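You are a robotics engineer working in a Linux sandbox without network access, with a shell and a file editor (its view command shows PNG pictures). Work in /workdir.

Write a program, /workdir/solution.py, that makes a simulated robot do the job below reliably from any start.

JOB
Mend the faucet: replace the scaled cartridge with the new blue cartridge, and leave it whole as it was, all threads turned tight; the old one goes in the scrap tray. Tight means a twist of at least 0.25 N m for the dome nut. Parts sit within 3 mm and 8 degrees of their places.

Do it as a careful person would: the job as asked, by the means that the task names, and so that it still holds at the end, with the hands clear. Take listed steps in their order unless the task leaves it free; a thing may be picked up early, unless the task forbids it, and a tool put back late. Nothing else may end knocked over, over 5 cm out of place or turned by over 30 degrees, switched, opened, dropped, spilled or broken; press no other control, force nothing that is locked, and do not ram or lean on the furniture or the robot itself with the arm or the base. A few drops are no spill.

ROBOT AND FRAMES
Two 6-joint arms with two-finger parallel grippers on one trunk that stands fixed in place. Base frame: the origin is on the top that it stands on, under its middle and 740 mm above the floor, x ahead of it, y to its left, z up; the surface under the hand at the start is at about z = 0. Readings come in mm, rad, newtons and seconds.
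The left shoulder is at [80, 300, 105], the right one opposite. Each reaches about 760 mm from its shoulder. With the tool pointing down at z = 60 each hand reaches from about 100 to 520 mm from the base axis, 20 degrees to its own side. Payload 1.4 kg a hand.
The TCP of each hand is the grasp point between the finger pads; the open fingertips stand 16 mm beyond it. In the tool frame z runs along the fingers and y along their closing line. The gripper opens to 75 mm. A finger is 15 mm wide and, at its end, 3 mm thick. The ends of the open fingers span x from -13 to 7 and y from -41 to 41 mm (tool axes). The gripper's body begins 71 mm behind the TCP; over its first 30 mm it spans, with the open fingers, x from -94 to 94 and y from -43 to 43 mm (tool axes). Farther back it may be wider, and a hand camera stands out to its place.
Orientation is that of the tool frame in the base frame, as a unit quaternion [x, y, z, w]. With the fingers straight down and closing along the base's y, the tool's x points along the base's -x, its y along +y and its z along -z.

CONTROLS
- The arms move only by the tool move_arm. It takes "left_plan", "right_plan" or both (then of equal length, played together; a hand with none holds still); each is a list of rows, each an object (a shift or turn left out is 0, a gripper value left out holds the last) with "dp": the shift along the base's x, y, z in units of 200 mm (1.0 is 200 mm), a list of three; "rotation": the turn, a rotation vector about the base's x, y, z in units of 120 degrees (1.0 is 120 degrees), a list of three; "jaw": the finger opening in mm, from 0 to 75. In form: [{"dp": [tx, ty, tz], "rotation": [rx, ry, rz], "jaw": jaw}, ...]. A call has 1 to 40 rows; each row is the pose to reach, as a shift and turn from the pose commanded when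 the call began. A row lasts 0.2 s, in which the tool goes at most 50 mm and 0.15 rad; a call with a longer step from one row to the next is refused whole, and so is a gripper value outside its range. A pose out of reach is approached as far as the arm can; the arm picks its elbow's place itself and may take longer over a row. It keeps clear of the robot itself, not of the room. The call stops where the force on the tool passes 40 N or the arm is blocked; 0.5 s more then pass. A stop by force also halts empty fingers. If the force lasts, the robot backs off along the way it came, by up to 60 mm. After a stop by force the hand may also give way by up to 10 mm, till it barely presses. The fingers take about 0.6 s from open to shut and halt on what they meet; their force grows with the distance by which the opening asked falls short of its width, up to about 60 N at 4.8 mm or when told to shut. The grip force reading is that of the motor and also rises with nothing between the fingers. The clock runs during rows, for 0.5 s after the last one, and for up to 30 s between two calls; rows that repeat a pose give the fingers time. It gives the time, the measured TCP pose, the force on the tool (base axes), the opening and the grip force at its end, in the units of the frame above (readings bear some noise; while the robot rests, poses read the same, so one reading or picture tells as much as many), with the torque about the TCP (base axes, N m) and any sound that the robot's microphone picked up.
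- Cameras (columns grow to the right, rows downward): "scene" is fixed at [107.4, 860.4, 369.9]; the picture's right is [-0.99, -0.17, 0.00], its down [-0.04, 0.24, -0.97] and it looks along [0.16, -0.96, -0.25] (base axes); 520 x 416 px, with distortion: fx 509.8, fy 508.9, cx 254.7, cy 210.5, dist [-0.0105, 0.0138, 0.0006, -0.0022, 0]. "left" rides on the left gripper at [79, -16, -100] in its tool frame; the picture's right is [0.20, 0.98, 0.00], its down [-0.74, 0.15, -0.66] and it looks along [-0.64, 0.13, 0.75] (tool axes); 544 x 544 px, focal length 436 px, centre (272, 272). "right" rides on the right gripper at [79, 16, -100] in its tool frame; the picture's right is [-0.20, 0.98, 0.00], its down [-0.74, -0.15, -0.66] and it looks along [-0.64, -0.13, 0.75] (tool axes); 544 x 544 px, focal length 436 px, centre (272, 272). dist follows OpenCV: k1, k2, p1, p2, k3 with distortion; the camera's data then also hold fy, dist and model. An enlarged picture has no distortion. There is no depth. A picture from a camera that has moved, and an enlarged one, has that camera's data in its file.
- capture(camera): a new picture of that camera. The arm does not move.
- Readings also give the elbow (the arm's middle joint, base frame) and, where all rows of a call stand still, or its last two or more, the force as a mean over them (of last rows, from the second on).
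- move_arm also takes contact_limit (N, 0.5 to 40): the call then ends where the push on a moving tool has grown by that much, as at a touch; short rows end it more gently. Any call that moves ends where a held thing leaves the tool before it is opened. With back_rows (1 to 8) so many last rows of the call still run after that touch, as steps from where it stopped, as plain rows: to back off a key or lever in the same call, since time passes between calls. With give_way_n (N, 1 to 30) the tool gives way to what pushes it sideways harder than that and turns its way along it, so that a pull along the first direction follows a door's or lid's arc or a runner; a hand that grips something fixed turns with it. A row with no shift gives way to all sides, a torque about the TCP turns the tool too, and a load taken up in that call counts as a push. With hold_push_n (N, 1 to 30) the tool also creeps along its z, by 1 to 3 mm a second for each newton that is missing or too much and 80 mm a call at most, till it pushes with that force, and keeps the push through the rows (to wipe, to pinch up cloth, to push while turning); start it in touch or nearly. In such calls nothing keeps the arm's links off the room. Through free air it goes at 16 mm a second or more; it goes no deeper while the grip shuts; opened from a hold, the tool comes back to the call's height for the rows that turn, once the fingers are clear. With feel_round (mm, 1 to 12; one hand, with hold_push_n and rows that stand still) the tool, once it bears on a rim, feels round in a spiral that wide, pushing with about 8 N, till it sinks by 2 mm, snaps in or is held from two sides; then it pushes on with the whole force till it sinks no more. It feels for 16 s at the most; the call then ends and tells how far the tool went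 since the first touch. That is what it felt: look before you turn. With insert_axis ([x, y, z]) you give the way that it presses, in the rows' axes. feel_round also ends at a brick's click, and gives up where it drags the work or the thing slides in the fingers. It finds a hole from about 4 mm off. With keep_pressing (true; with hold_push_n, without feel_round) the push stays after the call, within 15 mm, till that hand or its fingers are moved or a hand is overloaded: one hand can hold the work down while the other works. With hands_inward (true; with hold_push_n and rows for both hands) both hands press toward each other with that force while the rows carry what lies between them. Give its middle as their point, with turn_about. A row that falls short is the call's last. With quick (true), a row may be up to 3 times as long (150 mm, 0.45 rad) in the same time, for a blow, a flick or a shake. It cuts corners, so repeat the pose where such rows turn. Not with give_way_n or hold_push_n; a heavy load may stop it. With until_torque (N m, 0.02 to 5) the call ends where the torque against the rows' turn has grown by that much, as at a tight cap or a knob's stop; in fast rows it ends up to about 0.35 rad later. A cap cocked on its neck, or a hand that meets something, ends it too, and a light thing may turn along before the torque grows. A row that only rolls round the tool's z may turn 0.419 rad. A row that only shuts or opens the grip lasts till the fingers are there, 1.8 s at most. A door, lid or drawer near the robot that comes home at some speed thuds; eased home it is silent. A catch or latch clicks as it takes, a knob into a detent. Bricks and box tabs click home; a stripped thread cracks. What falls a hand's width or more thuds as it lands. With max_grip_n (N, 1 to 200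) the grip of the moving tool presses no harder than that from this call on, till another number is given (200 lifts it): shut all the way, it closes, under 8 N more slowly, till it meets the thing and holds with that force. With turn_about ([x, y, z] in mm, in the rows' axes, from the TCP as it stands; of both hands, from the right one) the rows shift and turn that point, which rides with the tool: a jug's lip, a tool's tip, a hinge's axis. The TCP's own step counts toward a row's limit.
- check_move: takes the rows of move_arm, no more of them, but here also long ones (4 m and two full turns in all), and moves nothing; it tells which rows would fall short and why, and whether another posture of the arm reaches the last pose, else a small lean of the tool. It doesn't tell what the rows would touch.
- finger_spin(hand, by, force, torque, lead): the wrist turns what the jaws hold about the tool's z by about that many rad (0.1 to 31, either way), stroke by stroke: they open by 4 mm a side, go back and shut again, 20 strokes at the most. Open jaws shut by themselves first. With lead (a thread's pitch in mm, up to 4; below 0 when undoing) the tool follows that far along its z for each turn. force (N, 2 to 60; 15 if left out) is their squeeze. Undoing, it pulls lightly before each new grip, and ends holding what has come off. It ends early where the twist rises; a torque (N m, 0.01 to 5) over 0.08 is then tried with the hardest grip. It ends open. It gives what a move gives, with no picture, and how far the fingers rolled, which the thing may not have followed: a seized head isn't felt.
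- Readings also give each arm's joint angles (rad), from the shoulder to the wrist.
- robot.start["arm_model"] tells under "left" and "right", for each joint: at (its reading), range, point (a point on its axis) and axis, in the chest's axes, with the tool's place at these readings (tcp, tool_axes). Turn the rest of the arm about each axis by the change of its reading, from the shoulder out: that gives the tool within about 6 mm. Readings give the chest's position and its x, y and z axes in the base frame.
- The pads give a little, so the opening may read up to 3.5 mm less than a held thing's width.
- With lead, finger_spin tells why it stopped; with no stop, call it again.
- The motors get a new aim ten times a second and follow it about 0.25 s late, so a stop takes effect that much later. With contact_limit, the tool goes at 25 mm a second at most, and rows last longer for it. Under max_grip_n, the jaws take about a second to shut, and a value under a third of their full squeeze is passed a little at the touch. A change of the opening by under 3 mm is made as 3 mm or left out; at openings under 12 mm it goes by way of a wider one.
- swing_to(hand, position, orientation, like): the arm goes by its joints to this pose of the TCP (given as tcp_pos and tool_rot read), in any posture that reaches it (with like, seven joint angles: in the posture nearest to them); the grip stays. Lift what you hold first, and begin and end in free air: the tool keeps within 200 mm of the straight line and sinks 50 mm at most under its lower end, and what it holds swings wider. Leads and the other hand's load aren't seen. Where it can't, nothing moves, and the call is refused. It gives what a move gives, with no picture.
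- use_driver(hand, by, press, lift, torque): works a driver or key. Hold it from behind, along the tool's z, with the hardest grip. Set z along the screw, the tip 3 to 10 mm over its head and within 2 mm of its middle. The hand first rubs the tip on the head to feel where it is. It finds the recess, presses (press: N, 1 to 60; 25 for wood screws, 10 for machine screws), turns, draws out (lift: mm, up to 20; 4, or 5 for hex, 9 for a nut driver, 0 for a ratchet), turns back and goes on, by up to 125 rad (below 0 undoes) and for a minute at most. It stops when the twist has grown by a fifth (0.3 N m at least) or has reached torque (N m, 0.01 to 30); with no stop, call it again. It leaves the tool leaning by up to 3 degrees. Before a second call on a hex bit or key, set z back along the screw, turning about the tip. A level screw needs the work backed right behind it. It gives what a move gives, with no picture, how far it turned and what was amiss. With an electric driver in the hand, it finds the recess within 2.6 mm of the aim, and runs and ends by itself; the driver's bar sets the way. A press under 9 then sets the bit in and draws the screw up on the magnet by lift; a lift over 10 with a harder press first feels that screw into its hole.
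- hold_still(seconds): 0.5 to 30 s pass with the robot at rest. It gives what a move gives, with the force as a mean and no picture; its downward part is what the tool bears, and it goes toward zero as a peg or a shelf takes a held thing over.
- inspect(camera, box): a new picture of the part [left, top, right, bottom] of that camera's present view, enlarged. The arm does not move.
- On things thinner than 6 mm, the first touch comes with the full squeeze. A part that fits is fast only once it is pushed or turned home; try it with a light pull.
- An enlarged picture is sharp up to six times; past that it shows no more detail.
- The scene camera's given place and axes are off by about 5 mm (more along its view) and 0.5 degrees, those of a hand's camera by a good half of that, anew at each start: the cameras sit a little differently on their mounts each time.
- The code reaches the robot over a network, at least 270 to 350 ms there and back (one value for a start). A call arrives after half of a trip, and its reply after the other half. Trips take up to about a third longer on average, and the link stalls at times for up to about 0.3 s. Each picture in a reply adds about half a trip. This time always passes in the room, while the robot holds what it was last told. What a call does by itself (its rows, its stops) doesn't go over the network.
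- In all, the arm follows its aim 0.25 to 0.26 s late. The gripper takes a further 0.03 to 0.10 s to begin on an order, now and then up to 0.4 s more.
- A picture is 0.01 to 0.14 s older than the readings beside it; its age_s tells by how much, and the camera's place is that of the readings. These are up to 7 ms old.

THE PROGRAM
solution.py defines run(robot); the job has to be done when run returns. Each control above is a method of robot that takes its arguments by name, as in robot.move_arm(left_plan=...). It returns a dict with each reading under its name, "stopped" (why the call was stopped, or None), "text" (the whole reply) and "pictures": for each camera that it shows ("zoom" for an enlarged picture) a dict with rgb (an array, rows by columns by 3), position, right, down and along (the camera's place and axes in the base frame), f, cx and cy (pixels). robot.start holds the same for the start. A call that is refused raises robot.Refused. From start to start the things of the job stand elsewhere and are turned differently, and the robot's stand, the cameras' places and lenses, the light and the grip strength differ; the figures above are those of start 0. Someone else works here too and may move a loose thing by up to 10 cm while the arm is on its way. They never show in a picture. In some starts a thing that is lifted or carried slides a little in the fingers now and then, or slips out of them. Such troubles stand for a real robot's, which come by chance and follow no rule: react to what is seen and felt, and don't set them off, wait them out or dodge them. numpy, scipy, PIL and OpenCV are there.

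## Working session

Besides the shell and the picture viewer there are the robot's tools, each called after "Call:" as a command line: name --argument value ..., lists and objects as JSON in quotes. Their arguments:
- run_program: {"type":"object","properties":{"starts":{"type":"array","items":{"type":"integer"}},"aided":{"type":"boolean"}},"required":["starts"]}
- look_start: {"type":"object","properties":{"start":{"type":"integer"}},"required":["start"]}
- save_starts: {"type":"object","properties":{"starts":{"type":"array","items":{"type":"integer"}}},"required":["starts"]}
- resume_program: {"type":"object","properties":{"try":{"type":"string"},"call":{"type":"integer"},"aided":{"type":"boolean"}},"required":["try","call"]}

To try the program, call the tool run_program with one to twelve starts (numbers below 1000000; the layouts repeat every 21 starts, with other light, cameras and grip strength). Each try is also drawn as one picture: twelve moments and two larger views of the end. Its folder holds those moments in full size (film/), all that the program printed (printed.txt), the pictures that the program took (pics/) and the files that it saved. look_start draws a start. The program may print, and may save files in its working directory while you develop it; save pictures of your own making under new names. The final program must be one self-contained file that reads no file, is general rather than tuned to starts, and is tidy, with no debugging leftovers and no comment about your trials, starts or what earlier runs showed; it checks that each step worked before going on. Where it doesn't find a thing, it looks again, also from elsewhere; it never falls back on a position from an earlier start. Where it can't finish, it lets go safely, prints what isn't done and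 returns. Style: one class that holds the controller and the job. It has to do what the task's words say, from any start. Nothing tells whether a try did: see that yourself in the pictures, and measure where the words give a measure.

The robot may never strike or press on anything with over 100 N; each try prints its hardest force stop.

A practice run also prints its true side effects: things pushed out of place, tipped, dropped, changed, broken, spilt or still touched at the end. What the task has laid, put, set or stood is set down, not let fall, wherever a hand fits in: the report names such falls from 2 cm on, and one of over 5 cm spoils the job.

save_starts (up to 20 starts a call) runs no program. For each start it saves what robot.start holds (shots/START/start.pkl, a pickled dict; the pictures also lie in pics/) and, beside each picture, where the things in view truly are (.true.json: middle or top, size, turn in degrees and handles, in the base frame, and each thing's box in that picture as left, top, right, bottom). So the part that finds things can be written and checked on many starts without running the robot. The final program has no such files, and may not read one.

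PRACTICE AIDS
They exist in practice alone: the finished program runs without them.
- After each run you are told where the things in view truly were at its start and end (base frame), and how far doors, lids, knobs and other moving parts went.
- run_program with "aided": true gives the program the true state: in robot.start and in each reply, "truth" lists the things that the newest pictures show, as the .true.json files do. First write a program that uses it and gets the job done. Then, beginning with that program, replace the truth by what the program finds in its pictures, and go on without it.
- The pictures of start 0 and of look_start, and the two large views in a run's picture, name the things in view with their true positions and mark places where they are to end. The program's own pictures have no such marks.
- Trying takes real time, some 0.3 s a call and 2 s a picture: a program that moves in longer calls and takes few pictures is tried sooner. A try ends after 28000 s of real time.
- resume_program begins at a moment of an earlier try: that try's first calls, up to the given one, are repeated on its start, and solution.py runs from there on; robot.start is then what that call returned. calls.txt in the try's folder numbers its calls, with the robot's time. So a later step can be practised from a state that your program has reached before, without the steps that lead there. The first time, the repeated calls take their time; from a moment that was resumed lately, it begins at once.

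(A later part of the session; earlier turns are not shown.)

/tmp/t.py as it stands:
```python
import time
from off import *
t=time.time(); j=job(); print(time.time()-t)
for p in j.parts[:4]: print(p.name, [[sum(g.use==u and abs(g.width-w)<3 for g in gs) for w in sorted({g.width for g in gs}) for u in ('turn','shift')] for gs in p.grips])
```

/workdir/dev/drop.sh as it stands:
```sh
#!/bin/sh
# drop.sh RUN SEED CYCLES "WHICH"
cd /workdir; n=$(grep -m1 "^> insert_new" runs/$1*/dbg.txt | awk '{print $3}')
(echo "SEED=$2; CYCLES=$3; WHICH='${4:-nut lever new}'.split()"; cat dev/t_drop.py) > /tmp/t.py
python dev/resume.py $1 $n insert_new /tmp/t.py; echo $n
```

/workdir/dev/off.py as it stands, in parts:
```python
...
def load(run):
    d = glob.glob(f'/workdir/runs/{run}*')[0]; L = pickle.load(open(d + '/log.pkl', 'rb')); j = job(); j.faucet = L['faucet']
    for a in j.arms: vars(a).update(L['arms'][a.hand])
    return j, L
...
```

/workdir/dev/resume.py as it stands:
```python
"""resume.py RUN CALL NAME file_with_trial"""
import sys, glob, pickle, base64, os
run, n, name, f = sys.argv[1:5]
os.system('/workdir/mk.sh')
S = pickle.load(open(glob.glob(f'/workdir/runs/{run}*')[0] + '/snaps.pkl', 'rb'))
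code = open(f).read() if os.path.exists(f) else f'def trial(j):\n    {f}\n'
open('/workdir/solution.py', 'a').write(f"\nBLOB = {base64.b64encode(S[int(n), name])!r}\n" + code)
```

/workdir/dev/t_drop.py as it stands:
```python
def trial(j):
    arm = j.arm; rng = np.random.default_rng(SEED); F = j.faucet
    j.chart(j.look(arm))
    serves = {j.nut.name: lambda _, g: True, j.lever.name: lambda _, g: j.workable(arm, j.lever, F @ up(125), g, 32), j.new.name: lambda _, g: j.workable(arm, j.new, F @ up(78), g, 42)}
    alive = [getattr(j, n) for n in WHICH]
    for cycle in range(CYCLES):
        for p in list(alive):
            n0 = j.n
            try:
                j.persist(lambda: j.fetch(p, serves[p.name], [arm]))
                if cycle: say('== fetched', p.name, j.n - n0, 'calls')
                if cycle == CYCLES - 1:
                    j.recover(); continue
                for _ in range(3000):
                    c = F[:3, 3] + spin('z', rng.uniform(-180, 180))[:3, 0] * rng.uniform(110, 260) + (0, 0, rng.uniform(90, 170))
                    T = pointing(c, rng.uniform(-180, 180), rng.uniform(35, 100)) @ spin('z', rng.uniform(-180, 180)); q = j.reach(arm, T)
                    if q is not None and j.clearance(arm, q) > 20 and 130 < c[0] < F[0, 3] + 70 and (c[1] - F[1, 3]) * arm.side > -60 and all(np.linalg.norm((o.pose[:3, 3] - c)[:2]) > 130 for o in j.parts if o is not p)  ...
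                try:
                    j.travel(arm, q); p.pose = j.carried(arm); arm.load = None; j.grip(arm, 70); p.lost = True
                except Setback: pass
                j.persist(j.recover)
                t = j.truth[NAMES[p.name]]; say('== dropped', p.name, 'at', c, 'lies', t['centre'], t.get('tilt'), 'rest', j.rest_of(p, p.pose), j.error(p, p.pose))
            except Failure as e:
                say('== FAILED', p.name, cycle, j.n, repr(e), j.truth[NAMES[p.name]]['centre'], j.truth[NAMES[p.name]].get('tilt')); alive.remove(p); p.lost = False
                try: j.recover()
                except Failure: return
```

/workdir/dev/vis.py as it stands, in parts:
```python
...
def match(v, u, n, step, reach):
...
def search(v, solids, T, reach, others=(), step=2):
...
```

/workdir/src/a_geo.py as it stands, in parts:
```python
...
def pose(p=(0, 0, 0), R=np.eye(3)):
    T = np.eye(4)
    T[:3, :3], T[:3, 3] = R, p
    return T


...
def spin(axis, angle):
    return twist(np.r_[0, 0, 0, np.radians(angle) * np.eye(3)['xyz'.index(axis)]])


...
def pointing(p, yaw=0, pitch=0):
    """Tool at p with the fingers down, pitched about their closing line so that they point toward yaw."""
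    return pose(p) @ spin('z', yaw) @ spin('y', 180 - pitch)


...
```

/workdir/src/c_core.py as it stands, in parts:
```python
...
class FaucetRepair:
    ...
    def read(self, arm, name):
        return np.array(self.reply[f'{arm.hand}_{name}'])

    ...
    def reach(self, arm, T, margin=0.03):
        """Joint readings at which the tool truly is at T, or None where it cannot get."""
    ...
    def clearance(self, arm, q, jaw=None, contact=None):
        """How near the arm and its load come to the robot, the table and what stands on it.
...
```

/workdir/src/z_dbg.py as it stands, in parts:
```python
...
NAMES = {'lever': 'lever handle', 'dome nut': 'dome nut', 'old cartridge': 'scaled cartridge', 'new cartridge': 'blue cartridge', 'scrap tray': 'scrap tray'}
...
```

```bash
cd /workdir && cat > dev/slips.py <<'E'
import glob, re, pickle, sys, numpy as np
for f in sorted(sum([glob.glob(f'/workdir/runs/{r}*/dbg.txt') for r in sys.argv[1:]], [])):
    L = open(f).read().split('\n'); F = None; out = []
    for i, l in enumerate(L):
        m = re.match(r"X (\w+) (\d+): Setback\('the (.*) slipped", l)
        if m:
            if F is None: F = pickle.load(open(f.replace('dbg.txt', 'log.pkl'), 'rb'))['faucet'][:3, 3]
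            s = next((re.search(r'array\(\[(.*?)\]\), (\d)', x) for x in L[i:] if f'{m[3]} True' in x and 'spot' in x), None)
            out.append(f"{m[3][:3]}:{(np.array(eval(s[1])) - F).round().astype(int).tolist()}r{s[2]}" if s else m[3] + '?')
    if out: print(f[14:25], ' '.join(out).replace(', ', ','))
E
python dev/slips.py 040 048 052 053 054
```

```text
040_start10 dom:[220,202,26]r2 dom:[89,124,26]r2 dome nut?
040_start12 lev:[-128,-129,0]r0
040_start17 dom:[-110,-99,0]r0
040_start19 new:[-92,75,0]r0
040_start20 lev:[48,190,0]r0
048_start24 dome nut?
048_start25 dom:[-149,40,26]r2
048_start26 dom:[1,2,98]r0
048_start37 dom:[-156,-96,0]r0 old:[-30,-170,18]r1
052_start51 dom:[102,-84,0]r0
052_start56 dom:[-1,-1,98]r0 old:[-56,-155,18]r1
053_start64 dom:[-128,-124,0]r0 lev:[101,301,0]r0
053_start67 lev:[92,-211,0]r0 dom:[74,-119,0]r0
053_start68 lev:[177,146,26]r2 lev:[-60,97,0]r0 lev:[-56,84,0]r0
053_start69 lev:[97,208,0]r0
053_start70 lev:[192,290,4]r0
053_start71 lev:[66,222,26]r2
054_start73 dom:[0,-1,98]r0
054_start75 dom:[-127,-123,0]r0
054_start80 new:[90,150,17]r1 new:[49,146,18]r1 new:[110,192,18]r1 new:[-34,362,18]r1
054_start82 dom:[-37,383,0]r0 lev:[72,217,0]r0
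```

```bash
cd /workdir && python - <<'E'
s = open('dev/t_drop.py').read()
a = s.index("                    c = F[:3, 3]"); b = s.index("                try:\n                    j.travel")
s = s[:a] + """                    c = F[:3, 3] + (rng.uniform(-130, 60), rng.uniform(-85, 85), rng.uniform(110, 200))
                    T = pointing(c, rng.uniform(-180, 180), rng.uniform(0, 25)) @ spin('z', rng.uniform(-180, 180)); q = j.reach(arm, T)
                    if q is not None and 12 < j.clearance(arm, q) < 45 and all(np.linalg.norm((o.pose[:3, 3] - c)[:2]) > 100 for o in j.parts if o is not p): break
""" + s[b:]
s = s.replace("'at', c, 'lies', t['centre']", "'at', c - F[:3, 3], 'lies', np.array(t['centre']) - F[:3, 3]").replace("j.truth[NAMES[p.name]]['centre'], j", "np.array(j.truth[NAMES[p.name]]['centre']) - F[:3, 3], j")
open('dev/t_near.py', 'w').write(s)
open('dev/near.sh', 'w').write(open('dev/drop.sh').read().replace('t_drop', 't_near'))
E
chmod +x dev/near.sh; dev/near.sh 054_start77 1 5
```

```text
128
```

Call:
resume_program --try "054_start77" --call 128 --aided true

```text
start 77: the program ran to its end; ended at 4642 s after 1285 calls; force stops 0; side effects: none; picture: runs/055_start77/film.png
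truly, at the start (base frame, mm): blue cartridge middle [272.0, 202.0, 33.0], turned -168.0 degrees; dome nut middle [315.0, 100.0, 108.0], turned -90.0 degrees; lever handle middle [282.0, 100.0, 138.0], turned -90.0 degrees; scrap top [187.0, -179.0, 4.0], turned -70.0 degrees; scrap tray middle [187.0, -179.0, 15.0], turned -70.0 degrees; leaflet middle [634.0, 138.0, 133.0], turned -108.0 degrees; pen pot middle [710.0, -450.0, 49.0], turned -90.0 degrees; tool box lid middle [699.0, 590.0, 167.0], turned to -0.0 degrees (shut 0.0, open 105.0); tool box middle [700.0, 590.0, 62.0], turned -90.0 degrees
truly, at the end (base frame, mm): blue cartridge middle [346.0, 333.0, 16.0], turned 36.0 degrees; dome nut middle [221.0, 91.0, 87.0], turned 39.0 degrees; lever handle middle [258.0, 490.0, 14.0], turned -44.0 degrees; scaled cartridge middle [188.0, -188.0, 37.0], turned -168.0 degrees; scrap top [188.0, -189.0, 4.0], turned -71.0 degrees; scrap tray middle [188.0, -189.0, 15.0], turned -71.0 degrees
truly, parts that move: tool box lid turns from 0 (shut) to 105 (open) degrees: -0 at the start, -0 to -0 on the way, -0 at the end
END 1413 4642.0
```

```bash
cd /workdir && grep "^==\|^X\|force on" runs/055*/dbg.txt | sed -E 's/ +/ /g' | cut -c1-150
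```

```text
== dropped dome nut at [ 2.6 -63.1 143.9] lies [ 25.9 -102.3 13. ] 180 rest 2 err [-0.5 0.6 0. ] tilt 180/180
== dropped lever at [-109.2 -50.4 135.5] lies [-97.1 -55.3 55. ] 90 rest 1 err [-3.2 -1.3 0.6] tilt 90/90
== dropped new cartridge at [-24.8 72.4 110.2] lies [-145.1 148.7 16. ] 90 rest 1 err [-0.9 -0.6 3. ] tilt 90/90
X pick_up 314: Setback('the dome nut is not where it was')
X pick_up 460: Setback('the fingers did not get hold of the dome nut')
X pick_up 484: Setback('the dome nut is not where it was')
X pick_up 582: Setback('the fingers did not get hold of the dome nut')
X pick_up 624: Setback('the dome nut is not where it was')
== fetched dome nut 444 calls
== dropped dome nut at [ 38.7 39.7 146.7] lies [66.9 57.7 19. ] 163 rest 2 err [-1.5 -0.7 -1. ] tilt 165/163
X pick_up 683: Setback('the hand does not get to its place')
== fetched lever 99 calls
== dropped lever at [-39.6 -34.6 162.2] lies [-160.1 -157.3 22. ] 90 rest 4 err [-6.9 0.1 6.8] tilt 90/90
X fetch 942: Failure('the new cartridge cannot be brought into a handy position')
== FAILED new cartridge 1 942 Failure('the new cartridge cannot be brought into a handy position') [ 24.9 234.7 16. ] 90
== fetched dome nut 135 calls
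X locate 1191: Failure('the dome nut is not to be found')
== FAILED dome nut 2 1191 Failure('the dome nut is not to be found') [-100.1 -7.3 87. ] 0
== fetched lever 79 calls
== dropped lever at [-70.1 37.3 113.2] lies [-53.1 132.7 14. ] 0 rest 0 err [-2.6 0.2 -0.5] yaw 0 tilt 0/0
== fetched lever 32 calls
== dropped lever at [-73.5 -19.2 125.1] lies [-273.1 -188.3 14. ] 0 rest 0 err [-1.7 -1.3 -0.5] yaw -0 tilt 0/0
X pick_up 1337: Blocked('the arm was stopped on its way: out of reach')
X pick_up 1359: Setback('the fingers did not get hold of the lever')
== fetched lever 78 calls
```

```bash
cd /workdir && ls && wc -l src/*.py && cat mk.sh && ls runs | tail -5 && awk 'length>120{print FILENAME": "FNR": "length}' src/[a-d]_*.py
```

```text
dev
mk.sh
pics
runs
shots
solution.py
src
start0
  265 src/a_geo.py
  267 src/b_vis.py
  470 src/c_core.py
  766 src/d_job.py
  131 src/z_dbg.py
 1899 total
#!/bin/sh
cd /workdir && cat src/[a-d]_*.py src/z_dbg.py > solution.py && python3 -c "import ast;ast.parse(open('solution.py').read())"
054_start79
054_start80
054_start81
054_start82
055_start77
src/a_geo.py: 108: 126
src/a_geo.py: 221: 123
src/c_core.py: 12: 126
src/c_core.py: 437: 122
src/d_job.py: 136: 122
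src/d_job.py: 248: 121
```

```bash
cd /workdir && grep -n "^    def \|^def \|^class " src/[a-d]_*.py
```

```text
src/a_geo.py:21:def pose(p=(0, 0, 0), R=np.eye(3)):
src/a_geo.py:27:def inv(T):
src/a_geo.py:31:def apply(T, X):
src/a_geo.py:35:def twist(x):
src/a_geo.py:39:def untwist(T):
src/a_geo.py:43:def spin(axis, angle):
src/a_geo.py:47:def up(height):
src/a_geo.py:51:def gap(A, B):
src/a_geo.py:56:def between(A, B, share):
src/a_geo.py:61:def heading(v):
src/a_geo.py:65:def tilt(T):
src/a_geo.py:69:def wrap(angle):
src/a_geo.py:73:def levelled(T, z=0):
src/a_geo.py:78:def pointing(p, yaw=0, pitch=0):
src/a_geo.py:83:def leaned(T, toward, angle):
src/a_geo.py:96:def box(x0, x1, half_width, z0, z1, top, side=None, fillet=0, y=0):
src/a_geo.py:101:def disc(r, z0, z1, top, side=None, fillet=0, x=0, y=0, bore=0, sheen=0):
src/a_geo.py:106:def cartridge_shape(pale, body):
src/a_geo.py:130:def cast(solids, eye, rays, sky):
src/a_geo.py:158:def distance(solids, X):
src/a_geo.py:170:def round_off(solid, X, out, eye, sky):
src/a_geo.py:181:def outline(solids, eye, sky, spacing):
src/a_geo.py:211:def corners(solids):
src/a_geo.py:224:def grip_across(T, width, use='fit', play=22, rest=0):
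src/a_geo.py:228:def squared(grip):
src/a_geo.py:234:def approach(T):
src/a_geo.py:239:def resting(shape, core, turns):
src/a_geo.py:245:def nearer_upright(index):
src/a_geo.py:250:def spare_grips(shape, handle, rests, index):
src/b_vis.py:13:def make_view(picture):
src/b_vis.py:23:def project(view, X):
src/b_vis.py:27:def rays(view, u):
src/b_vis.py:31:def on_plane(view, u, z):
src/b_vis.py:37:def lookup(view, image, u):
src/b_vis.py:44:def past_fingers(view, mount, jaw):
src/b_vis.py:56:def render(view, scene, u):
src/b_vis.py:66:def across(view, T, X, ways):
src/b_vis.py:73:def visible_edges(view, solids, T, others):
src/b_vis.py:88:def find_steps(image, u, normal, step, reach):
src/b_vis.py:103:def align(view, image, edges, T, spread, reaches, prior=None, about=np.eye(4)):
src/b_vis.py:130:def fit(view, solids, T, spread, others=(), reaches=REACHES, about=np.eye(4)):
src/b_vis.py:140:def window(view, solids, T, count):
src/b_vis.py:147:def depict(view, things, u):
src/b_vis.py:153:def compare(view, solids, T, others=()):
src/b_vis.py:167:def blobs(view, mask, bridge=1):
src/b_vis.py:175:def true_size(view, patch, z):
src/b_vis.py:181:def guess_by_dots(view, z):
src/b_vis.py:193:def turned_to_key(view, solids, T):
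src/b_vis.py:212:def coarse_pixels(view):
src/b_vis.py:217:def find_backdrop(view, others):
src/b_vis.py:229:def guess_by_patch(view, part, poses, others):
src/b_vis.py:231:    def coloured(tone):
src/b_vis.py:252:def fit_mount(picture, hand, jaw):
src/c_core.py:28:class Failure(Exception):
src/c_core.py:32:class Setback(Failure):
src/c_core.py:36:class Blocked(Setback):
src/c_core.py:40:class FaucetRepair:
src/c_core.py:43:    def __init__(self, robot):
src/c_core.py:57:    def make_arm(self, hand):
src/c_core.py:70:    def read(self, arm, name):
src/c_core.py:73:    def joints(self, arm):
src/c_core.py:76:    def chain(self, arm, q):
src/c_core.py:86:    def stand(self, arm, errors):
src/c_core.py:89:    def true_pose(self, arm, q, way=0, errors=None):
src/c_core.py:93:    def tool(self, arm):
src/c_core.py:96:    def eye(self, arm, errors=None):
src/c_core.py:100:    def foot(self, arm):
src/c_core.py:103:    def distance_to(self, arm, T):
src/c_core.py:106:    def bearing(self, arm, T):
src/c_core.py:109:    def solve(self, arm, T, q):
src/c_core.py:120:    def reach(self, arm, T, margin=0.03):
src/c_core.py:133:    def reach_leaning(self, arm, T, most=45, margin=0.03):
src/c_core.py:143:    def scene(self, *without):
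src/c_core.py:150:    def fixtures(self):
src/c_core.py:153:    def skeleton(self, arm, q):
src/c_core.py:161:    def clearance(self, arm, q, jaw=None, contact=None):
src/c_core.py:189:    def aloft(self, arm, q, height, pull_in=0):
src/c_core.py:194:    def route(self, arm, goal):
src/c_core.py:213:    def call(self, control, **arguments):
src/c_core.py:222:    def send(self, arm, aims, jaw=None, **options):
src/c_core.py:258:    def holds(self, arm, grip):
src/c_core.py:261:    def lead(self, arm, q, way, force):
src/c_core.py:266:    def steer(self, arm, path, free=True, push=0, shove=(0, 0, 0), **options):
src/c_core.py:281:    def follow(self, arm, poses, **options):
src/c_core.py:287:    def line(self, arm, T, step=10, **options):
src/c_core.py:293:    def travel(self, arm, goal, **options):
src/c_core.py:306:    def move(self, arm, T, **options):
src/c_core.py:312:    def come_down(self, arm, T):
src/c_core.py:324:    def settle(self, arm, T, tolerance, point=(0, 0, 0)):
src/c_core.py:338:    def grip(self, arm, jaw):
src/c_core.py:341:    def swing(self, arm, q):
src/c_core.py:348:    def wake(self, arm):
src/c_core.py:352:    def park(self, arm, bearing=65):
src/c_core.py:358:    def look(self, arm):
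src/c_core.py:368:    def update(self, view):
src/c_core.py:372:    def viewpoints(self, arm, target, span):
src/c_core.py:390:    def look_at(self, arm, target, span, choice=0):
src/c_core.py:400:    def faucet_shape(self):
src/c_core.py:404:    def in_hand(self, view):
src/c_core.py:408:    def sight(self, view, doubt=3, guess=None):
src/c_core.py:422:    def calibrate(self, arm, near):
src/c_core.py:445:    def sight_afresh(self, view):
src/c_core.py:454:    def enlist(self, arm):
src/d_job.py:3:    def make_parts(self):
src/d_job.py:38:    def rest_of(self, part, P):
src/d_job.py:42:    def on_faucet(self, P):
src/d_job.py:45:    def surroundings(self, part, view):
src/d_job.py:51:    def guesses(self, part, view, others):
src/d_job.py:65:    def looks(self, part, T):
src/d_job.py:71:    def refine(self, part, view, T, others):
src/d_job.py:88:    def spot(self, part, view):
src/d_job.py:112:    def ground(self, view, z=0):
src/d_job.py:120:    def chart(self, view):
src/d_job.py:140:    def sweep(self, arm, centre, radius, cells=True):
src/d_job.py:162:    def search(self, part):
src/d_job.py:175:    def locate(self, part):
src/d_job.py:188:    def survey(self):
src/d_job.py:221:    def workable(self, arm, part, P, grip, rise=20):
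src/d_job.py:232:    def holds_at(self, part, P, arms, use=None):
src/d_job.py:238:    def fitting_hold(self, part, P, arms, serves):
src/d_job.py:243:    def room_for(self, arm, part, grip, rest, suits=lambda P: True, taker=None):
src/d_job.py:271:    def is_bare(self, arm, point, cells, part):
src/d_job.py:281:    def place_for(self, arm, part, grips):
src/d_job.py:288:    def gauge(self, view):
src/d_job.py:310:    def seize(self, arm, part, grip):
src/d_job.py:320:    def carried(self, arm):
src/d_job.py:323:    def carry(self, arm, P, **options):
src/d_job.py:327:    def release(self, arm):
src/d_job.py:333:    def withdraw(self, arm, height=70, **options):
src/d_job.py:336:    def still_there(self, part, arm):
src/d_job.py:345:    def pick_up(self, arm, part, grip):
src/d_job.py:360:    def draw_from_under_spout(self, arm):
src/d_job.py:370:    def relay(self, part, handy, taker):
src/d_job.py:383:    def fetch(self, part, serves, arms):
src/d_job.py:394:    def set_down(self, arm, P):
src/d_job.py:416:    def take_from_seat(self, arm, part, grip, height):
src/d_job.py:433:    def hover(self, arm, P):
src/d_job.py:442:    def enter(self, arm, seat, mouth, depth):
src/d_job.py:460:    def comes_up(self, arm, T):
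src/d_job.py:468:    def is_home(self, part):
src/d_job.py:483:    def let_sit(self, part):
src/d_job.py:494:    def nut_pose(self, rise, roll):
src/d_job.py:499:    def roll(self):
src/d_job.py:502:    def stroke(self, rise, start, end, step=7, **options):
src/d_job.py:508:    def reach_round_nut(self, rise):
src/d_job.py:520:    def check_nut(self):
src/d_job.py:525:    def grip_nut(self, rise, roll):
src/d_job.py:530:    def unscrew(self):
src/d_job.py:549:    def hook_on(self, x):
src/d_job.py:568:    def start_thread(self):
src/d_job.py:581:    def pull_tight(self):
src/d_job.py:591:    def tighten(self):
src/d_job.py:607:    def clear_faucet(self, part):
src/d_job.py:614:    def remove_lever(self):
src/d_job.py:622:    def remove_nut(self):
src/d_job.py:629:    def tray_place(self, arm, grip, leans=(0, 12)):
src/d_job.py:637:    def in_tray(self):
src/d_job.py:641:    def scrap_old(self):
src/d_job.py:671:    def insert_new(self):
src/d_job.py:685:    def refit_nut(self):
src/d_job.py:700:    def refit_lever(self):
src/d_job.py:713:    def free_hands(self):
src/d_job.py:727:    def recover(self):
src/d_job.py:734:    def persist(self, step):
src/d_job.py:746:    def stand_back(self):
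src/d_job.py:751:    def work(self):
```

```bash
cd /workdir && sed -n 1,400p src/d_job.py
```

```text
    # ------------------------------------------------------------ finding the things

    def make_parts(self):
        def part(name, shape, tones, areas, rests, grips=(), balls=(), weight=0, seat=None):
            return SimpleNamespace(name=name, shape=shape, tones=tones, areas=areas, rests=rests, grips=grips,
                                   balls=np.array(balls, float), weight=weight, seat=seat, seated=False, lost=False,
                                   pose=None, held=None, grip=None, failed=[])

        def movable(name, shape, tones, areas, turns, handles, fitting, balls, weight, seat):
            rests = resting(shape, handles[0].core, turns)
            grips = [[grip for handle in handles for grip in spare_grips(shape, handle, rests, i)]
                     for i in range(len(rests))]
            return part(name, shape, tones, areas, rests, [fitting + grips[0]] + grips[1:], balls, weight, seat)
        chrome = (-1.0, -0.25)
        hub = [pointing((-14, 0, 24), yaw, pitch) for yaw in (0, 180) for pitch in (20, 28, 5)]
        hub += [pointing((0, 0, 24), yaw, 5) @ spin('x', lean) for yaw in (0, 180) for lean in (12, -12)]
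        blade = [(x, y, 12, 13) for x in (-12, 12) for y in (-12, 12)]
        blade += [(x, y, 22, 8) for x in (-35, -58, -82) for y in (-9, 9)]
        self.lever = movable('lever', LEVER, chrome, (500, 5500), [spin('x', a) for a in (180, 90, -90)],
                             [Handle((-4, 0, 13), (0, 44, 25.5)), Handle((-42, 0, 22.5), (0, 30, 7))],
                             [grip_across(T, 44) for T in hub], blade, 2.0, 125)
        rim = [NUT_HOLD._replace(pose=spin('z', yaw) @ NUT_GRIP) for yaw in TURNS]
        self.nut = movable('dome nut', NUT, chrome, (250, 2500), [spin('x', 180)],
                           [Handle((0, 0, 13), (48.5, 48.5, 25.5))], rim,
                           [(x, y, 13, 14) for x in (-9, 9) for y in (-9, 9)], 1.2, 95)
        stem = [grip_across(spin('z', yaw) @ pointing((-3, 0, 66.5), 0, pitch), 8.5)
                for pitch in (18, 26, 34, 4) for yaw in (0, -90, 90, 180)]
        handles = [Handle((0, 0, 25), (34.5, 34.5, 0)), Handle((0, 0, 59), (8.5, 8.5, 0))]
        self.old, self.new = (movable(name, shape, tones, (500, 3000), [], handles, stem,
                                      [(0, 0, 17, 20), (0, 0, 30, 19), (0, 0, 55, 10)], 0.8, 78)
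                              for name, shape, tones in (('old cartridge', cartridge_shape(SCALE, SCALE), (-1.7, -0.7)),
                                                         ('new cartridge', cartridge_shape(WHITE, BLUE), (0.35, 9))))
        self.tray = part('scrap tray', TRAY, (-9, -1.5), (2500, 25000), [pose()])
        self.lever.seated = self.nut.seated = self.old.seated = True
        self.nut.undone = 0
        self.parts = [self.lever, self.nut, self.old, self.new, self.tray]

    def rest_of(self, part, P):
        """Which of its ways to rest a part at P is nearest to."""
        return int(np.argmax([rest[2, :3] @ P[2, :3] for rest in part.rests]))

    def on_faucet(self, P):
        return P[2, 3] > 60 and np.linalg.norm((P - self.faucet)[:2, 3]) < 40

    def surroundings(self, part, view):
        """The known things that a view may show beside this one; what else it shows becomes its backdrop."""
        others = self.fixtures() + self.scene(part) + self.in_hand(view)
        find_backdrop(view, others)
        return others

    def guesses(self, part, view, others):
        """Poses worth trying; only a part that was lost sight of may lie other than upright."""
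        turns = [spin('z', yaw) for yaw in range(0, 180 if part is self.tray else 360, 15)]
        poses = [turn @ rest for rest in part.rests[:None if part.lost else 1]
                 for turn in turns[:1 if part is self.nut and abs(rest[2, 2]) > 0.5 else None]]
        guesses = list(guess_by_patch(view, part, poses, others))
        if part is self.lever:
            guesses += guess_by_dots(view, 0)
        if part.lost:
            if part is self.nut:
                turns = [turn @ up(25) @ spin('y', lean) @ up(-25) for lean in (5, 20, 36) for turn in turns[::2]]
            guesses += [self.faucet @ up(part.seat + rise) @ turn for rise in (3, 11, 19, 29) for turn in turns]
        return guesses

    def looks(self, part, T):
        """A part's shape and tones at T: on the faucet, the nut's hole shows the old cartridge."""
        if part is self.nut and self.old.seated and self.on_faucet(T):
            return NUT[:-1] + [NUT[-1]._replace(top=SCALE)]
        return part.shape

    def refine(self, part, view, T, others):
        """Fit a part that rests near the pose T, and judge the result."""
        perched = self.on_faucet(T) and (part is self.nut or part is self.lever)
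        lean = 0.15 if self.on_faucet(T) else 0.06
        spread = [12, 12, 4, lean, lean, 0.3] if part.lost else [12, 12, 2, 0.01, 0.01, 0.3]
        rest, shape = part.rests[self.rest_of(part, T)], self.looks(part, T)
        found = fit(view, shape, T, spread, others, about=inv(rest))
        found.match = compare(view, shape, found.pose, others)
        foot = found.pose @ inv(rest)
        if part.lost and foot[2, 3] < 4 and tilt(foot) < 7:
            core, ray = (foot @ up(15))[:3, 3], (foot @ up(15) - view.camera)[:3, 3]
            core += ray * (15 - core[2]) * ray[2] / (ray[2] ** 2 + 55 ** 2)
            found.pose = levelled(pose(core, foot[:3, :3])) @ rest
        found.sharp = found.count > 40 and found.share > (0.4 if perched else 0.55) and found.match.mismatch < 0.2
        found.sound = found.sharp and found.match.gain > 120
        return found

    def spot(self, part, view):
        """Find a thing in a view; tells whether it is there."""
        others = self.surroundings(part, view)
        guesses = [(compare(view, self.looks(part, T), T, others).gain, T) for T in self.guesses(part, view, others)]
        chosen = []
        for gain, T in sorted(guesses, key=lambda g: -g[0]):
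            alike = sum(P[2, :3] @ T[2, :3] > 0.9 and np.linalg.norm((P - T)[:3, 3]) < 60 for P in chosen)
            if gain > 0 and alike < 3 and len(chosen) < 10:
                chosen.append(T)
        fits = [self.refine(part, view, T, others) for T in chosen + ([] if part.pose is None else [part.pose])]
        best = max((f for f in fits if f.sound), key=lambda f: f.match.gain * f.share, default=None)
        if best is not None and part is self.new and part.pose is not None and self.rest_of(part, best.pose) == 0:
            T = turned_to_key(view, part.shape, best.pose)
            best = None if T is None else self.refine(part, view, T, others)
        if best is None or not best.sound or best.match.in_view < 0.5:
            return False
        if part.pose is not None and np.linalg.norm((best.pose - part.pose)[:3, 3]) > 15:
            part.failed = []
        part.pose = T = best.pose
        if part is self.nut and abs(T[2, 2]) > 0.5:
            toward = heading(T[:3, 2]) if abs(T[2, 2]) < 0.98 else self.bearing(self.arm, T)
            part.pose = T @ spin('z', heading(spin('z', toward)[:3, 0] @ T[:3, :3]))
        return True

    def ground(self, view, z=0):
        """Pixels of the map's cells at this level, and which of them no known thing hides."""
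        X = apply(inv(view.camera), GRID + (0, 0, z))
        u = project(view, X)
        shown = lookup(view, view.tone, u)[1] & (X[..., 2] > 0) & (np.linalg.norm(X, axis=2) < 700)
        shown[shown] = depict(view, self.scene() + self.in_hand(view) + POLE, u[shown])[0] > X[shown][:, 2]
        return u, shown

    def chart(self, view):
        """Note where this view shows bare table, and where the leaflet, which leans back like a heap.

        Away from the arms and the faucet, any large area that has not been seen bare counts as a block.
        """
        u, shown = self.ground(view)
        tone, light = lookup(view, view.tone, u)[0], lookup(view, view.rgb[..., 0], u)[0]
        bare = shown & (np.abs(tone) < 0.17)
        if bare.any():
            self.clear |= bare
            self.paper |= shown & (tone < -0.25) & (tone > -1) & (light > 1.6 * np.median(light[bare]))
        sheet = cv2.morphologyEx((self.paper & ~self.clear).astype(np.uint8), cv2.MORPH_CLOSE, np.ones((5, 5)))
        sheet = cv2.morphologyEx(sheet, cv2.MORPH_OPEN, np.ones((9, 9)))
        self.heap = np.minimum(1.4 * CELL * cv2.distanceTransform(sheet, cv2.DIST_L2, 5), 270)
        centres = [self.faucet[:3, 3]] + [self.foot(arm) for arm in self.arms]
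        near = np.linalg.norm(GRID[:, :, None] - centres, axis=3).min(2) < 320
        block = cv2.morphologyEx((~(self.clear | near | (sheet > 0))).astype(np.uint8), cv2.MORPH_OPEN, np.ones((15, 15)))
        self.to_block = CELL * np.minimum(cv2.distanceTransform(1 - block, cv2.DIST_L2, 5) - 1, 100)
        return shown, bare

    def sweep(self, arm, centre, radius, cells=True):
        """Views that cover these cells of the table round a centre, nearest first, each taken when it is asked for."""
        away = np.linalg.norm(GRID[..., :2] - centre[:2], axis=2)
        in_reach = np.linalg.norm(GRID - self.foot(arm), axis=2) < 620
        todo = cells & (away < radius) & (GRID[..., 0] > -60) & in_reach
        for T, solids in self.fixtures() + [(self.faucet, BODY)]:
            todo &= distance(solids, apply(inv(T), GRID.reshape(-1, 3))).reshape(todo.shape) > 15
        for _ in range(10):
            todo &= self.heap == 0
            worth = cv2.erode(todo.astype(np.uint8), np.ones((3, 3))) > 0
            if not worth.any():
                break
            density = cv2.blur(worth.astype(np.float32), (19, 19))
            target = GRID[np.unravel_index(np.argmax(worth * (density - away / 400 + 2)), todo.shape)]
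            todo &= np.linalg.norm(GRID - target, axis=2) > 50
            view = self.look_at(arm, target, 380)
            if view is not None:
                self.chart(view)
                shown = self.ground(view)[1] & self.ground(view, 60)[1]
                todo &= cv2.erode(shown.astype(np.uint8), np.ones((5, 5))) == 0
                yield view

    def search(self, part):
        """Views of where a thing was last seen, then of the table round about, with one arm and the other."""
        last = part.pose[:3, 3] * (1, 1, 0) + (0, 0, 90 if self.on_faucet(part.pose) else 25)
        far = self.distance_to(self.arm, part.pose) > 520
        loaded = [arm for arm in self.arms if arm.load is not None]
        for radius, spans in ((200, (270, 330)), (420, ())):
            for arm in loaded or ((self.helper, self.arm) if far else (self.arm, self.helper)):
                self.enlist(arm)
                for choice, span in enumerate(spans):
                    yield from filter(None, [self.look_at(arm, last, span, choice)])
                    part.lost = part is not self.tray
                yield from self.sweep(arm, last, radius)

    def locate(self, part):
        """Find a loose thing; unless it is where it was, a second look from close by has to bear that out."""
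        before = part.pose
        for view in self.search(part):
            if self.spot(part, view):
                close = None
                if part.lost or np.linalg.norm((part.pose - before)[:3, 3]) > 30:
                    list(self.sweep(view.arm, part.pose[:3, 3], 200, self.to_block < 0))
                    close = self.look_at(view.arm, apply(part.pose, corners(part.shape).mean(0)), 240, 1)
                if close is None or self.spot(part, close):
                    return
        raise Failure(f'the {part.name} is not to be found')

    def survey(self):
        """Find the faucet, calibrate the nearer arm on it, and find the other things and the free table."""
        for arm in self.arms:
            self.wake(arm)
        spots = (270, 60), (310, 130), (190, 20), (250, 220), (390, 20)
        for choice, (x, y), arm in product(range(3), spots, self.arms):
            view = self.look_at(arm, (x, y * arm.side, 100), 300, choice)
            if view is not None and self.sight_afresh(view):
                break
        else:
            raise Failure('the faucet is not to be seen')
        self.arm, self.helper = self.arms[::-1] if self.faucet[1, 3] < -20 else self.arms
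        self.enlist(self.arm)
        self.anchored = True
        self.helper.sights.clear()

        def all_found(view):
            return all([part.pose is not None or self.spot(part, view) for part in (self.new, self.tray)])
        for view in self.sweep(self.arm, self.faucet[:3, 3], 230):
            all_found(view)
        for radius in (400, 600):
            for arm in (self.arm, self.helper):
                if self.new.pose is None or self.tray.pose is None:
                    self.enlist(arm)
                    any(map(all_found, self.sweep(arm, self.faucet[:3, 3], radius)))
        for part in (self.new, self.tray):
            if part.pose is None:
                raise Failure(f'the {part.name} is not to be found')
            arm = min((a for a in self.arms if a.sights), key=lambda a: self.distance_to(a, part.pose))
            list(self.sweep(arm, part.pose[:3, 3], 170, self.to_block < 0))

    # ------------------------------------------------------------ handling

    def workable(self, arm, part, P, grip, rise=20):
        """Whether the arm can get to the part at P with this grip, and raise it straight by so much."""
        above, behind, T = approach(P @ grip.pose)

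        def postures():
            yield self.reach(arm, T, 0.06)
            yield self.reach(arm, up(rise) @ T, 0.04)
            yield self.reach_leaning(arm, behind, 30)
            yield self.reach_leaning(arm, above)
        return all(q is not None and self.clearance(arm, q, grip.opening, contact=part) > 6 for q in postures())

    def holds_at(self, part, P, arms, use=None):
        """The arms and grips with which the part can be taken from P, the best first."""
        return ((arm, grip) for arm in arms for grip in part.grips[self.rest_of(part, P)]
                if use in (None, grip.use) and not any(grip is failed for failed in part.failed)
                and self.workable(arm, part, P, grip, 42 if self.on_faucet(P) else 20))

    def fitting_hold(self, part, P, arms, serves):
        """An arm and a grip that take the part from P and serve at its goal too, or None."""
        holds = self.holds_at(part, P, arms, None if part is self.old else 'fit')
        return next((hold for hold in holds if serves(*hold)), None)

    def room_for(self, arm, part, grip, rest, suits=lambda P: True, taker=None):
        """A pose to set the part down at, on bare table near the faucet and away from other things, or None."""
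        taker, grip = taker or arm, squared(grip) if part is self.nut else grip
        room = CELL * cv2.distanceTransform((self.clear & (self.heap == 0)).astype(np.uint8), cv2.DIST_L2, 5)
        for T, solids in self.scene(part) + self.fixtures():
            room = np.minimum(room, distance(solids, apply(inv(T), GRID.reshape(-1, 3) + (0, 0, 5))).reshape(room.shape))
        strain = sum((np.linalg.norm(GRID - self.foot(a), axis=2) - 280) ** 2 for a in (arm, taker))
        score = np.minimum(room, 150) - 0.2 * np.linalg.norm(GRID - self.faucet[:3, 3], axis=2) - strain / 700
        balls = apply(part.rests[rest], part.balls[:, :3])
        middle = pose(-balls.mean(0) * (1, 1, 0))
        extent = 25 + np.linalg.norm(apply(middle, balls)[:, :2], axis=1).max()
        score[room < extent] = -np.inf
        for point in self.bad_places:
            score[np.linalg.norm(GRID - point, axis=2) < 45] = -np.inf
        for _ in range(25):
            cell = np.unravel_index(score.argmax(), score.shape)
            if score[cell] == -np.inf:
                break
            away = np.linalg.norm(GRID - GRID[cell], axis=2)
            score[away < 35] = -np.inf
            handy = pose(GRID[cell]) @ spin('z', self.bearing(taker, pose(GRID[cell])))
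            places = [handy @ spin('z', yaw) @ middle @ part.rests[rest] for yaw in TURNS]
            P = next((P for P in places if self.workable(arm, part, P, grip, 25) and suits(P)), None)
            if P is not None and (arm.load is not None or self.is_bare(arm, GRID[cell], away < extent, part)):
                if self.workable(arm, part, P, grip, 25):
                    return P
        return None

    def is_bare(self, arm, point, cells, part):
        """Look whether these cells of the map are bare table, but for the part itself."""
        self.enlist(arm)
        view = self.look_at(arm, point, 300)
        if view is None:
            return False
        cells = cells & (distance(part.shape, apply(inv(part.pose), GRID.reshape(-1, 3))).reshape(cells.shape) > 25)
        shown, bare = (x[cells] for x in self.chart(view))
        return shown.sum() >= 0.7 * len(shown) and bare.sum() >= 0.95 * shown.sum()

    def place_for(self, arm, part, grips):
        for grip in grips:
            place = self.room_for(arm, part, grip, grip.rest)
            if place is not None:
                return place
        raise Failure(f'there is no room to set the {part.name} down')

    def gauge(self, view):
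        """Measure how the part lies in the fingers, in whose plane it may have slid or turned; tells if it could."""
        part, tool, others = view.arm.load, view.camera @ inv(self.eye(view.arm)), self.scene()
        self.surroundings(part, view)
        if part is self.nut:
            return True
        spread = [2.5, 1, 2.5, 0.006, 0.025, 0.012]

        def attempt(held):
            return fit(view, part.shape, tool @ held, spread, others, (20, *REACHES), inv(held))
        found = attempt(part.held)
        if found.share < 0.7:
            slides = [pose((x, 0, z)) @ spin('y', angle) @ part.held
                      for x in (-5, 0, 5) for z in (-3, 3, 9) for angle in range(-36, 37, 9)]
            slides.sort(key=lambda held: -compare(view, part.shape, tool @ held, others).gain)
            clear = [f for f in map(attempt, slides[:5]) if f.count > 45 and f.share > 0.62]
            found = max([found, *clear], key=lambda f: f.count * f.share * (1.3 if f is found else 1))
        if found.count < 30 or found.share < 0.35:
            return False
        part.held = inv(tool) @ found.pose
        return True

    def seize(self, arm, part, grip):
        """Shut the fingers, which centres the part between them, and note how it is held."""
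        self.grip(arm, 0)
        if not self.holds(arm, grip):
            raise Setback(f'the fingers did not get hold of the {part.name}')
        slid = untwist(inv(self.tool(arm)) @ part.pose @ grip.pose) * (1, 0, 1, 0, 1, 0)
        part.grip = squared(grip) if part is self.nut else grip
        arm.load, part.held = part, twist(slid) @ inv(part.grip.pose)
        part.seated, part.lost, part.failed = False, False, []

    def carried(self, arm):
        return self.tool(arm) @ arm.load.held

    def carry(self, arm, P, **options):
        """Move the held part along a straight line to the pose P."""
        return self.line(arm, P @ inv(arm.load.held), **options)

    def release(self, arm):
        part, arm.load = arm.load, None
        part.pose = self.faucet @ up(part.seat) if part.seated else self.tool(arm) @ part.held
        self.steer(arm, [self.joints(arm)], free=False)
        self.grip(arm, part.grip.opening)

    def withdraw(self, arm, height=70, **options):
        self.line(arm, up(height) @ self.tool(arm), step=15, **options)

    def still_there(self, part, arm):
        """Look again at a thing that the hand is close to; tells whether it is about where it was, or hidden."""
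        view, before = self.look(arm), part.pose
        found = self.refine(part, view, before, self.surroundings(part, view))
        if found.sharp:
            part.pose = found.pose
        fair = found.count > 35 or found.match.in_view < 0.3 or found.match.mismatch < 0.1 and found.match.gain > 0
        return fair and np.linalg.norm((found.pose - before)[:3, 3]) < 18

    def pick_up(self, arm, part, grip):
        """Take a loose part, watching on the way down that it is still where it was."""
        self.enlist(arm)
        part.failed.append(grip)
        self.move(arm, approach(part.pose @ grip.pose)[0], jaw=grip.opening)
        for stage in (1, 2):
            if not self.still_there(part, arm):
                raise Setback(f'the {part.name} is not where it was')
            self.line(arm, approach(part.pose @ grip.pose)[stage], step=8)
        self.settle(arm, part.pose @ grip.pose, 1.8)
        self.seize(arm, part, grip)
        self.gauge(self.look(arm))
        self.draw_from_under_spout(arm)
        self.withdraw(arm, 70)

    def draw_from_under_spout(self, arm):
        balls, local = arm.load.balls, inv(self.faucet)
        x, y, z = apply(local @ self.carried(arm), balls[:, :3]).T
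        side = np.sign(apply(local @ self.tool(arm), (0, 0, -30))[1])
        under = (x + balls[:, 3] > -124) & (x < -26) & (z < 57)
        if (under & (np.abs(y) < 24 + balls[:, 3])).any():
            self.withdraw(arm, 8)
            shift = self.faucet[:3, 1] * side * (28 + balls[:, 3] - side * y)[under].max()
            self.line(arm, pose(shift) @ self.tool(arm))

    def relay(self, part, handy, taker):
        """Set a loose part down anew: a quarter turn nearer to upright, or else where the next step can be made."""
        def suits(P):
            return self.rest_of(part, P) and any(self.holds_at(part, P, [taker], 'turn')) or handy(P)
        rest, arms = self.rest_of(part, part.pose), (self.arm, self.helper)
        for goal, arm in product(dict.fromkeys([nearer_upright(rest), rest]), arms):
            for _, grip in islice(self.holds_at(part, part.pose, [arm], None if goal == rest else 'turn'), 5):
                place = self.room_for(arm, part, grip, goal, suits, taker)
                if place is not None and self.workable(arm, part, part.pose, grip):
                    self.pick_up(arm, part, grip)
                    return self.set_down(arm, place)
        raise Failure(f'the {part.name} lies where no hand can take it')

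    def fetch(self, part, serves, arms):
        """Pick a part up with a grip that serves at its goal, first turning or shifting it if need be."""
        for _ in range(7):
            self.locate(part)
            hold = self.fitting_hold(part, part.pose, arms, serves)
            if hold is not None:
                self.pick_up(hold[0], part, hold[1])
                return hold[0]
            self.relay(part, lambda P: self.fitting_hold(part, P, arms, serves), arms[0])
        raise Failure(f'the {part.name} cannot be brought into a handy position')

    def set_down(self, arm, P):
        """Stand the held part at P: lower it till the table takes it, and let go."""
        part = arm.load
        self.move(arm, up(60) @ P @ inv(part.held))
        self.bad_places.append(P[:3, 3] * (1, 1, 0))
        self.gauge(self.look(arm))
        self.carry(arm, up(14) @ P, step=12)
```

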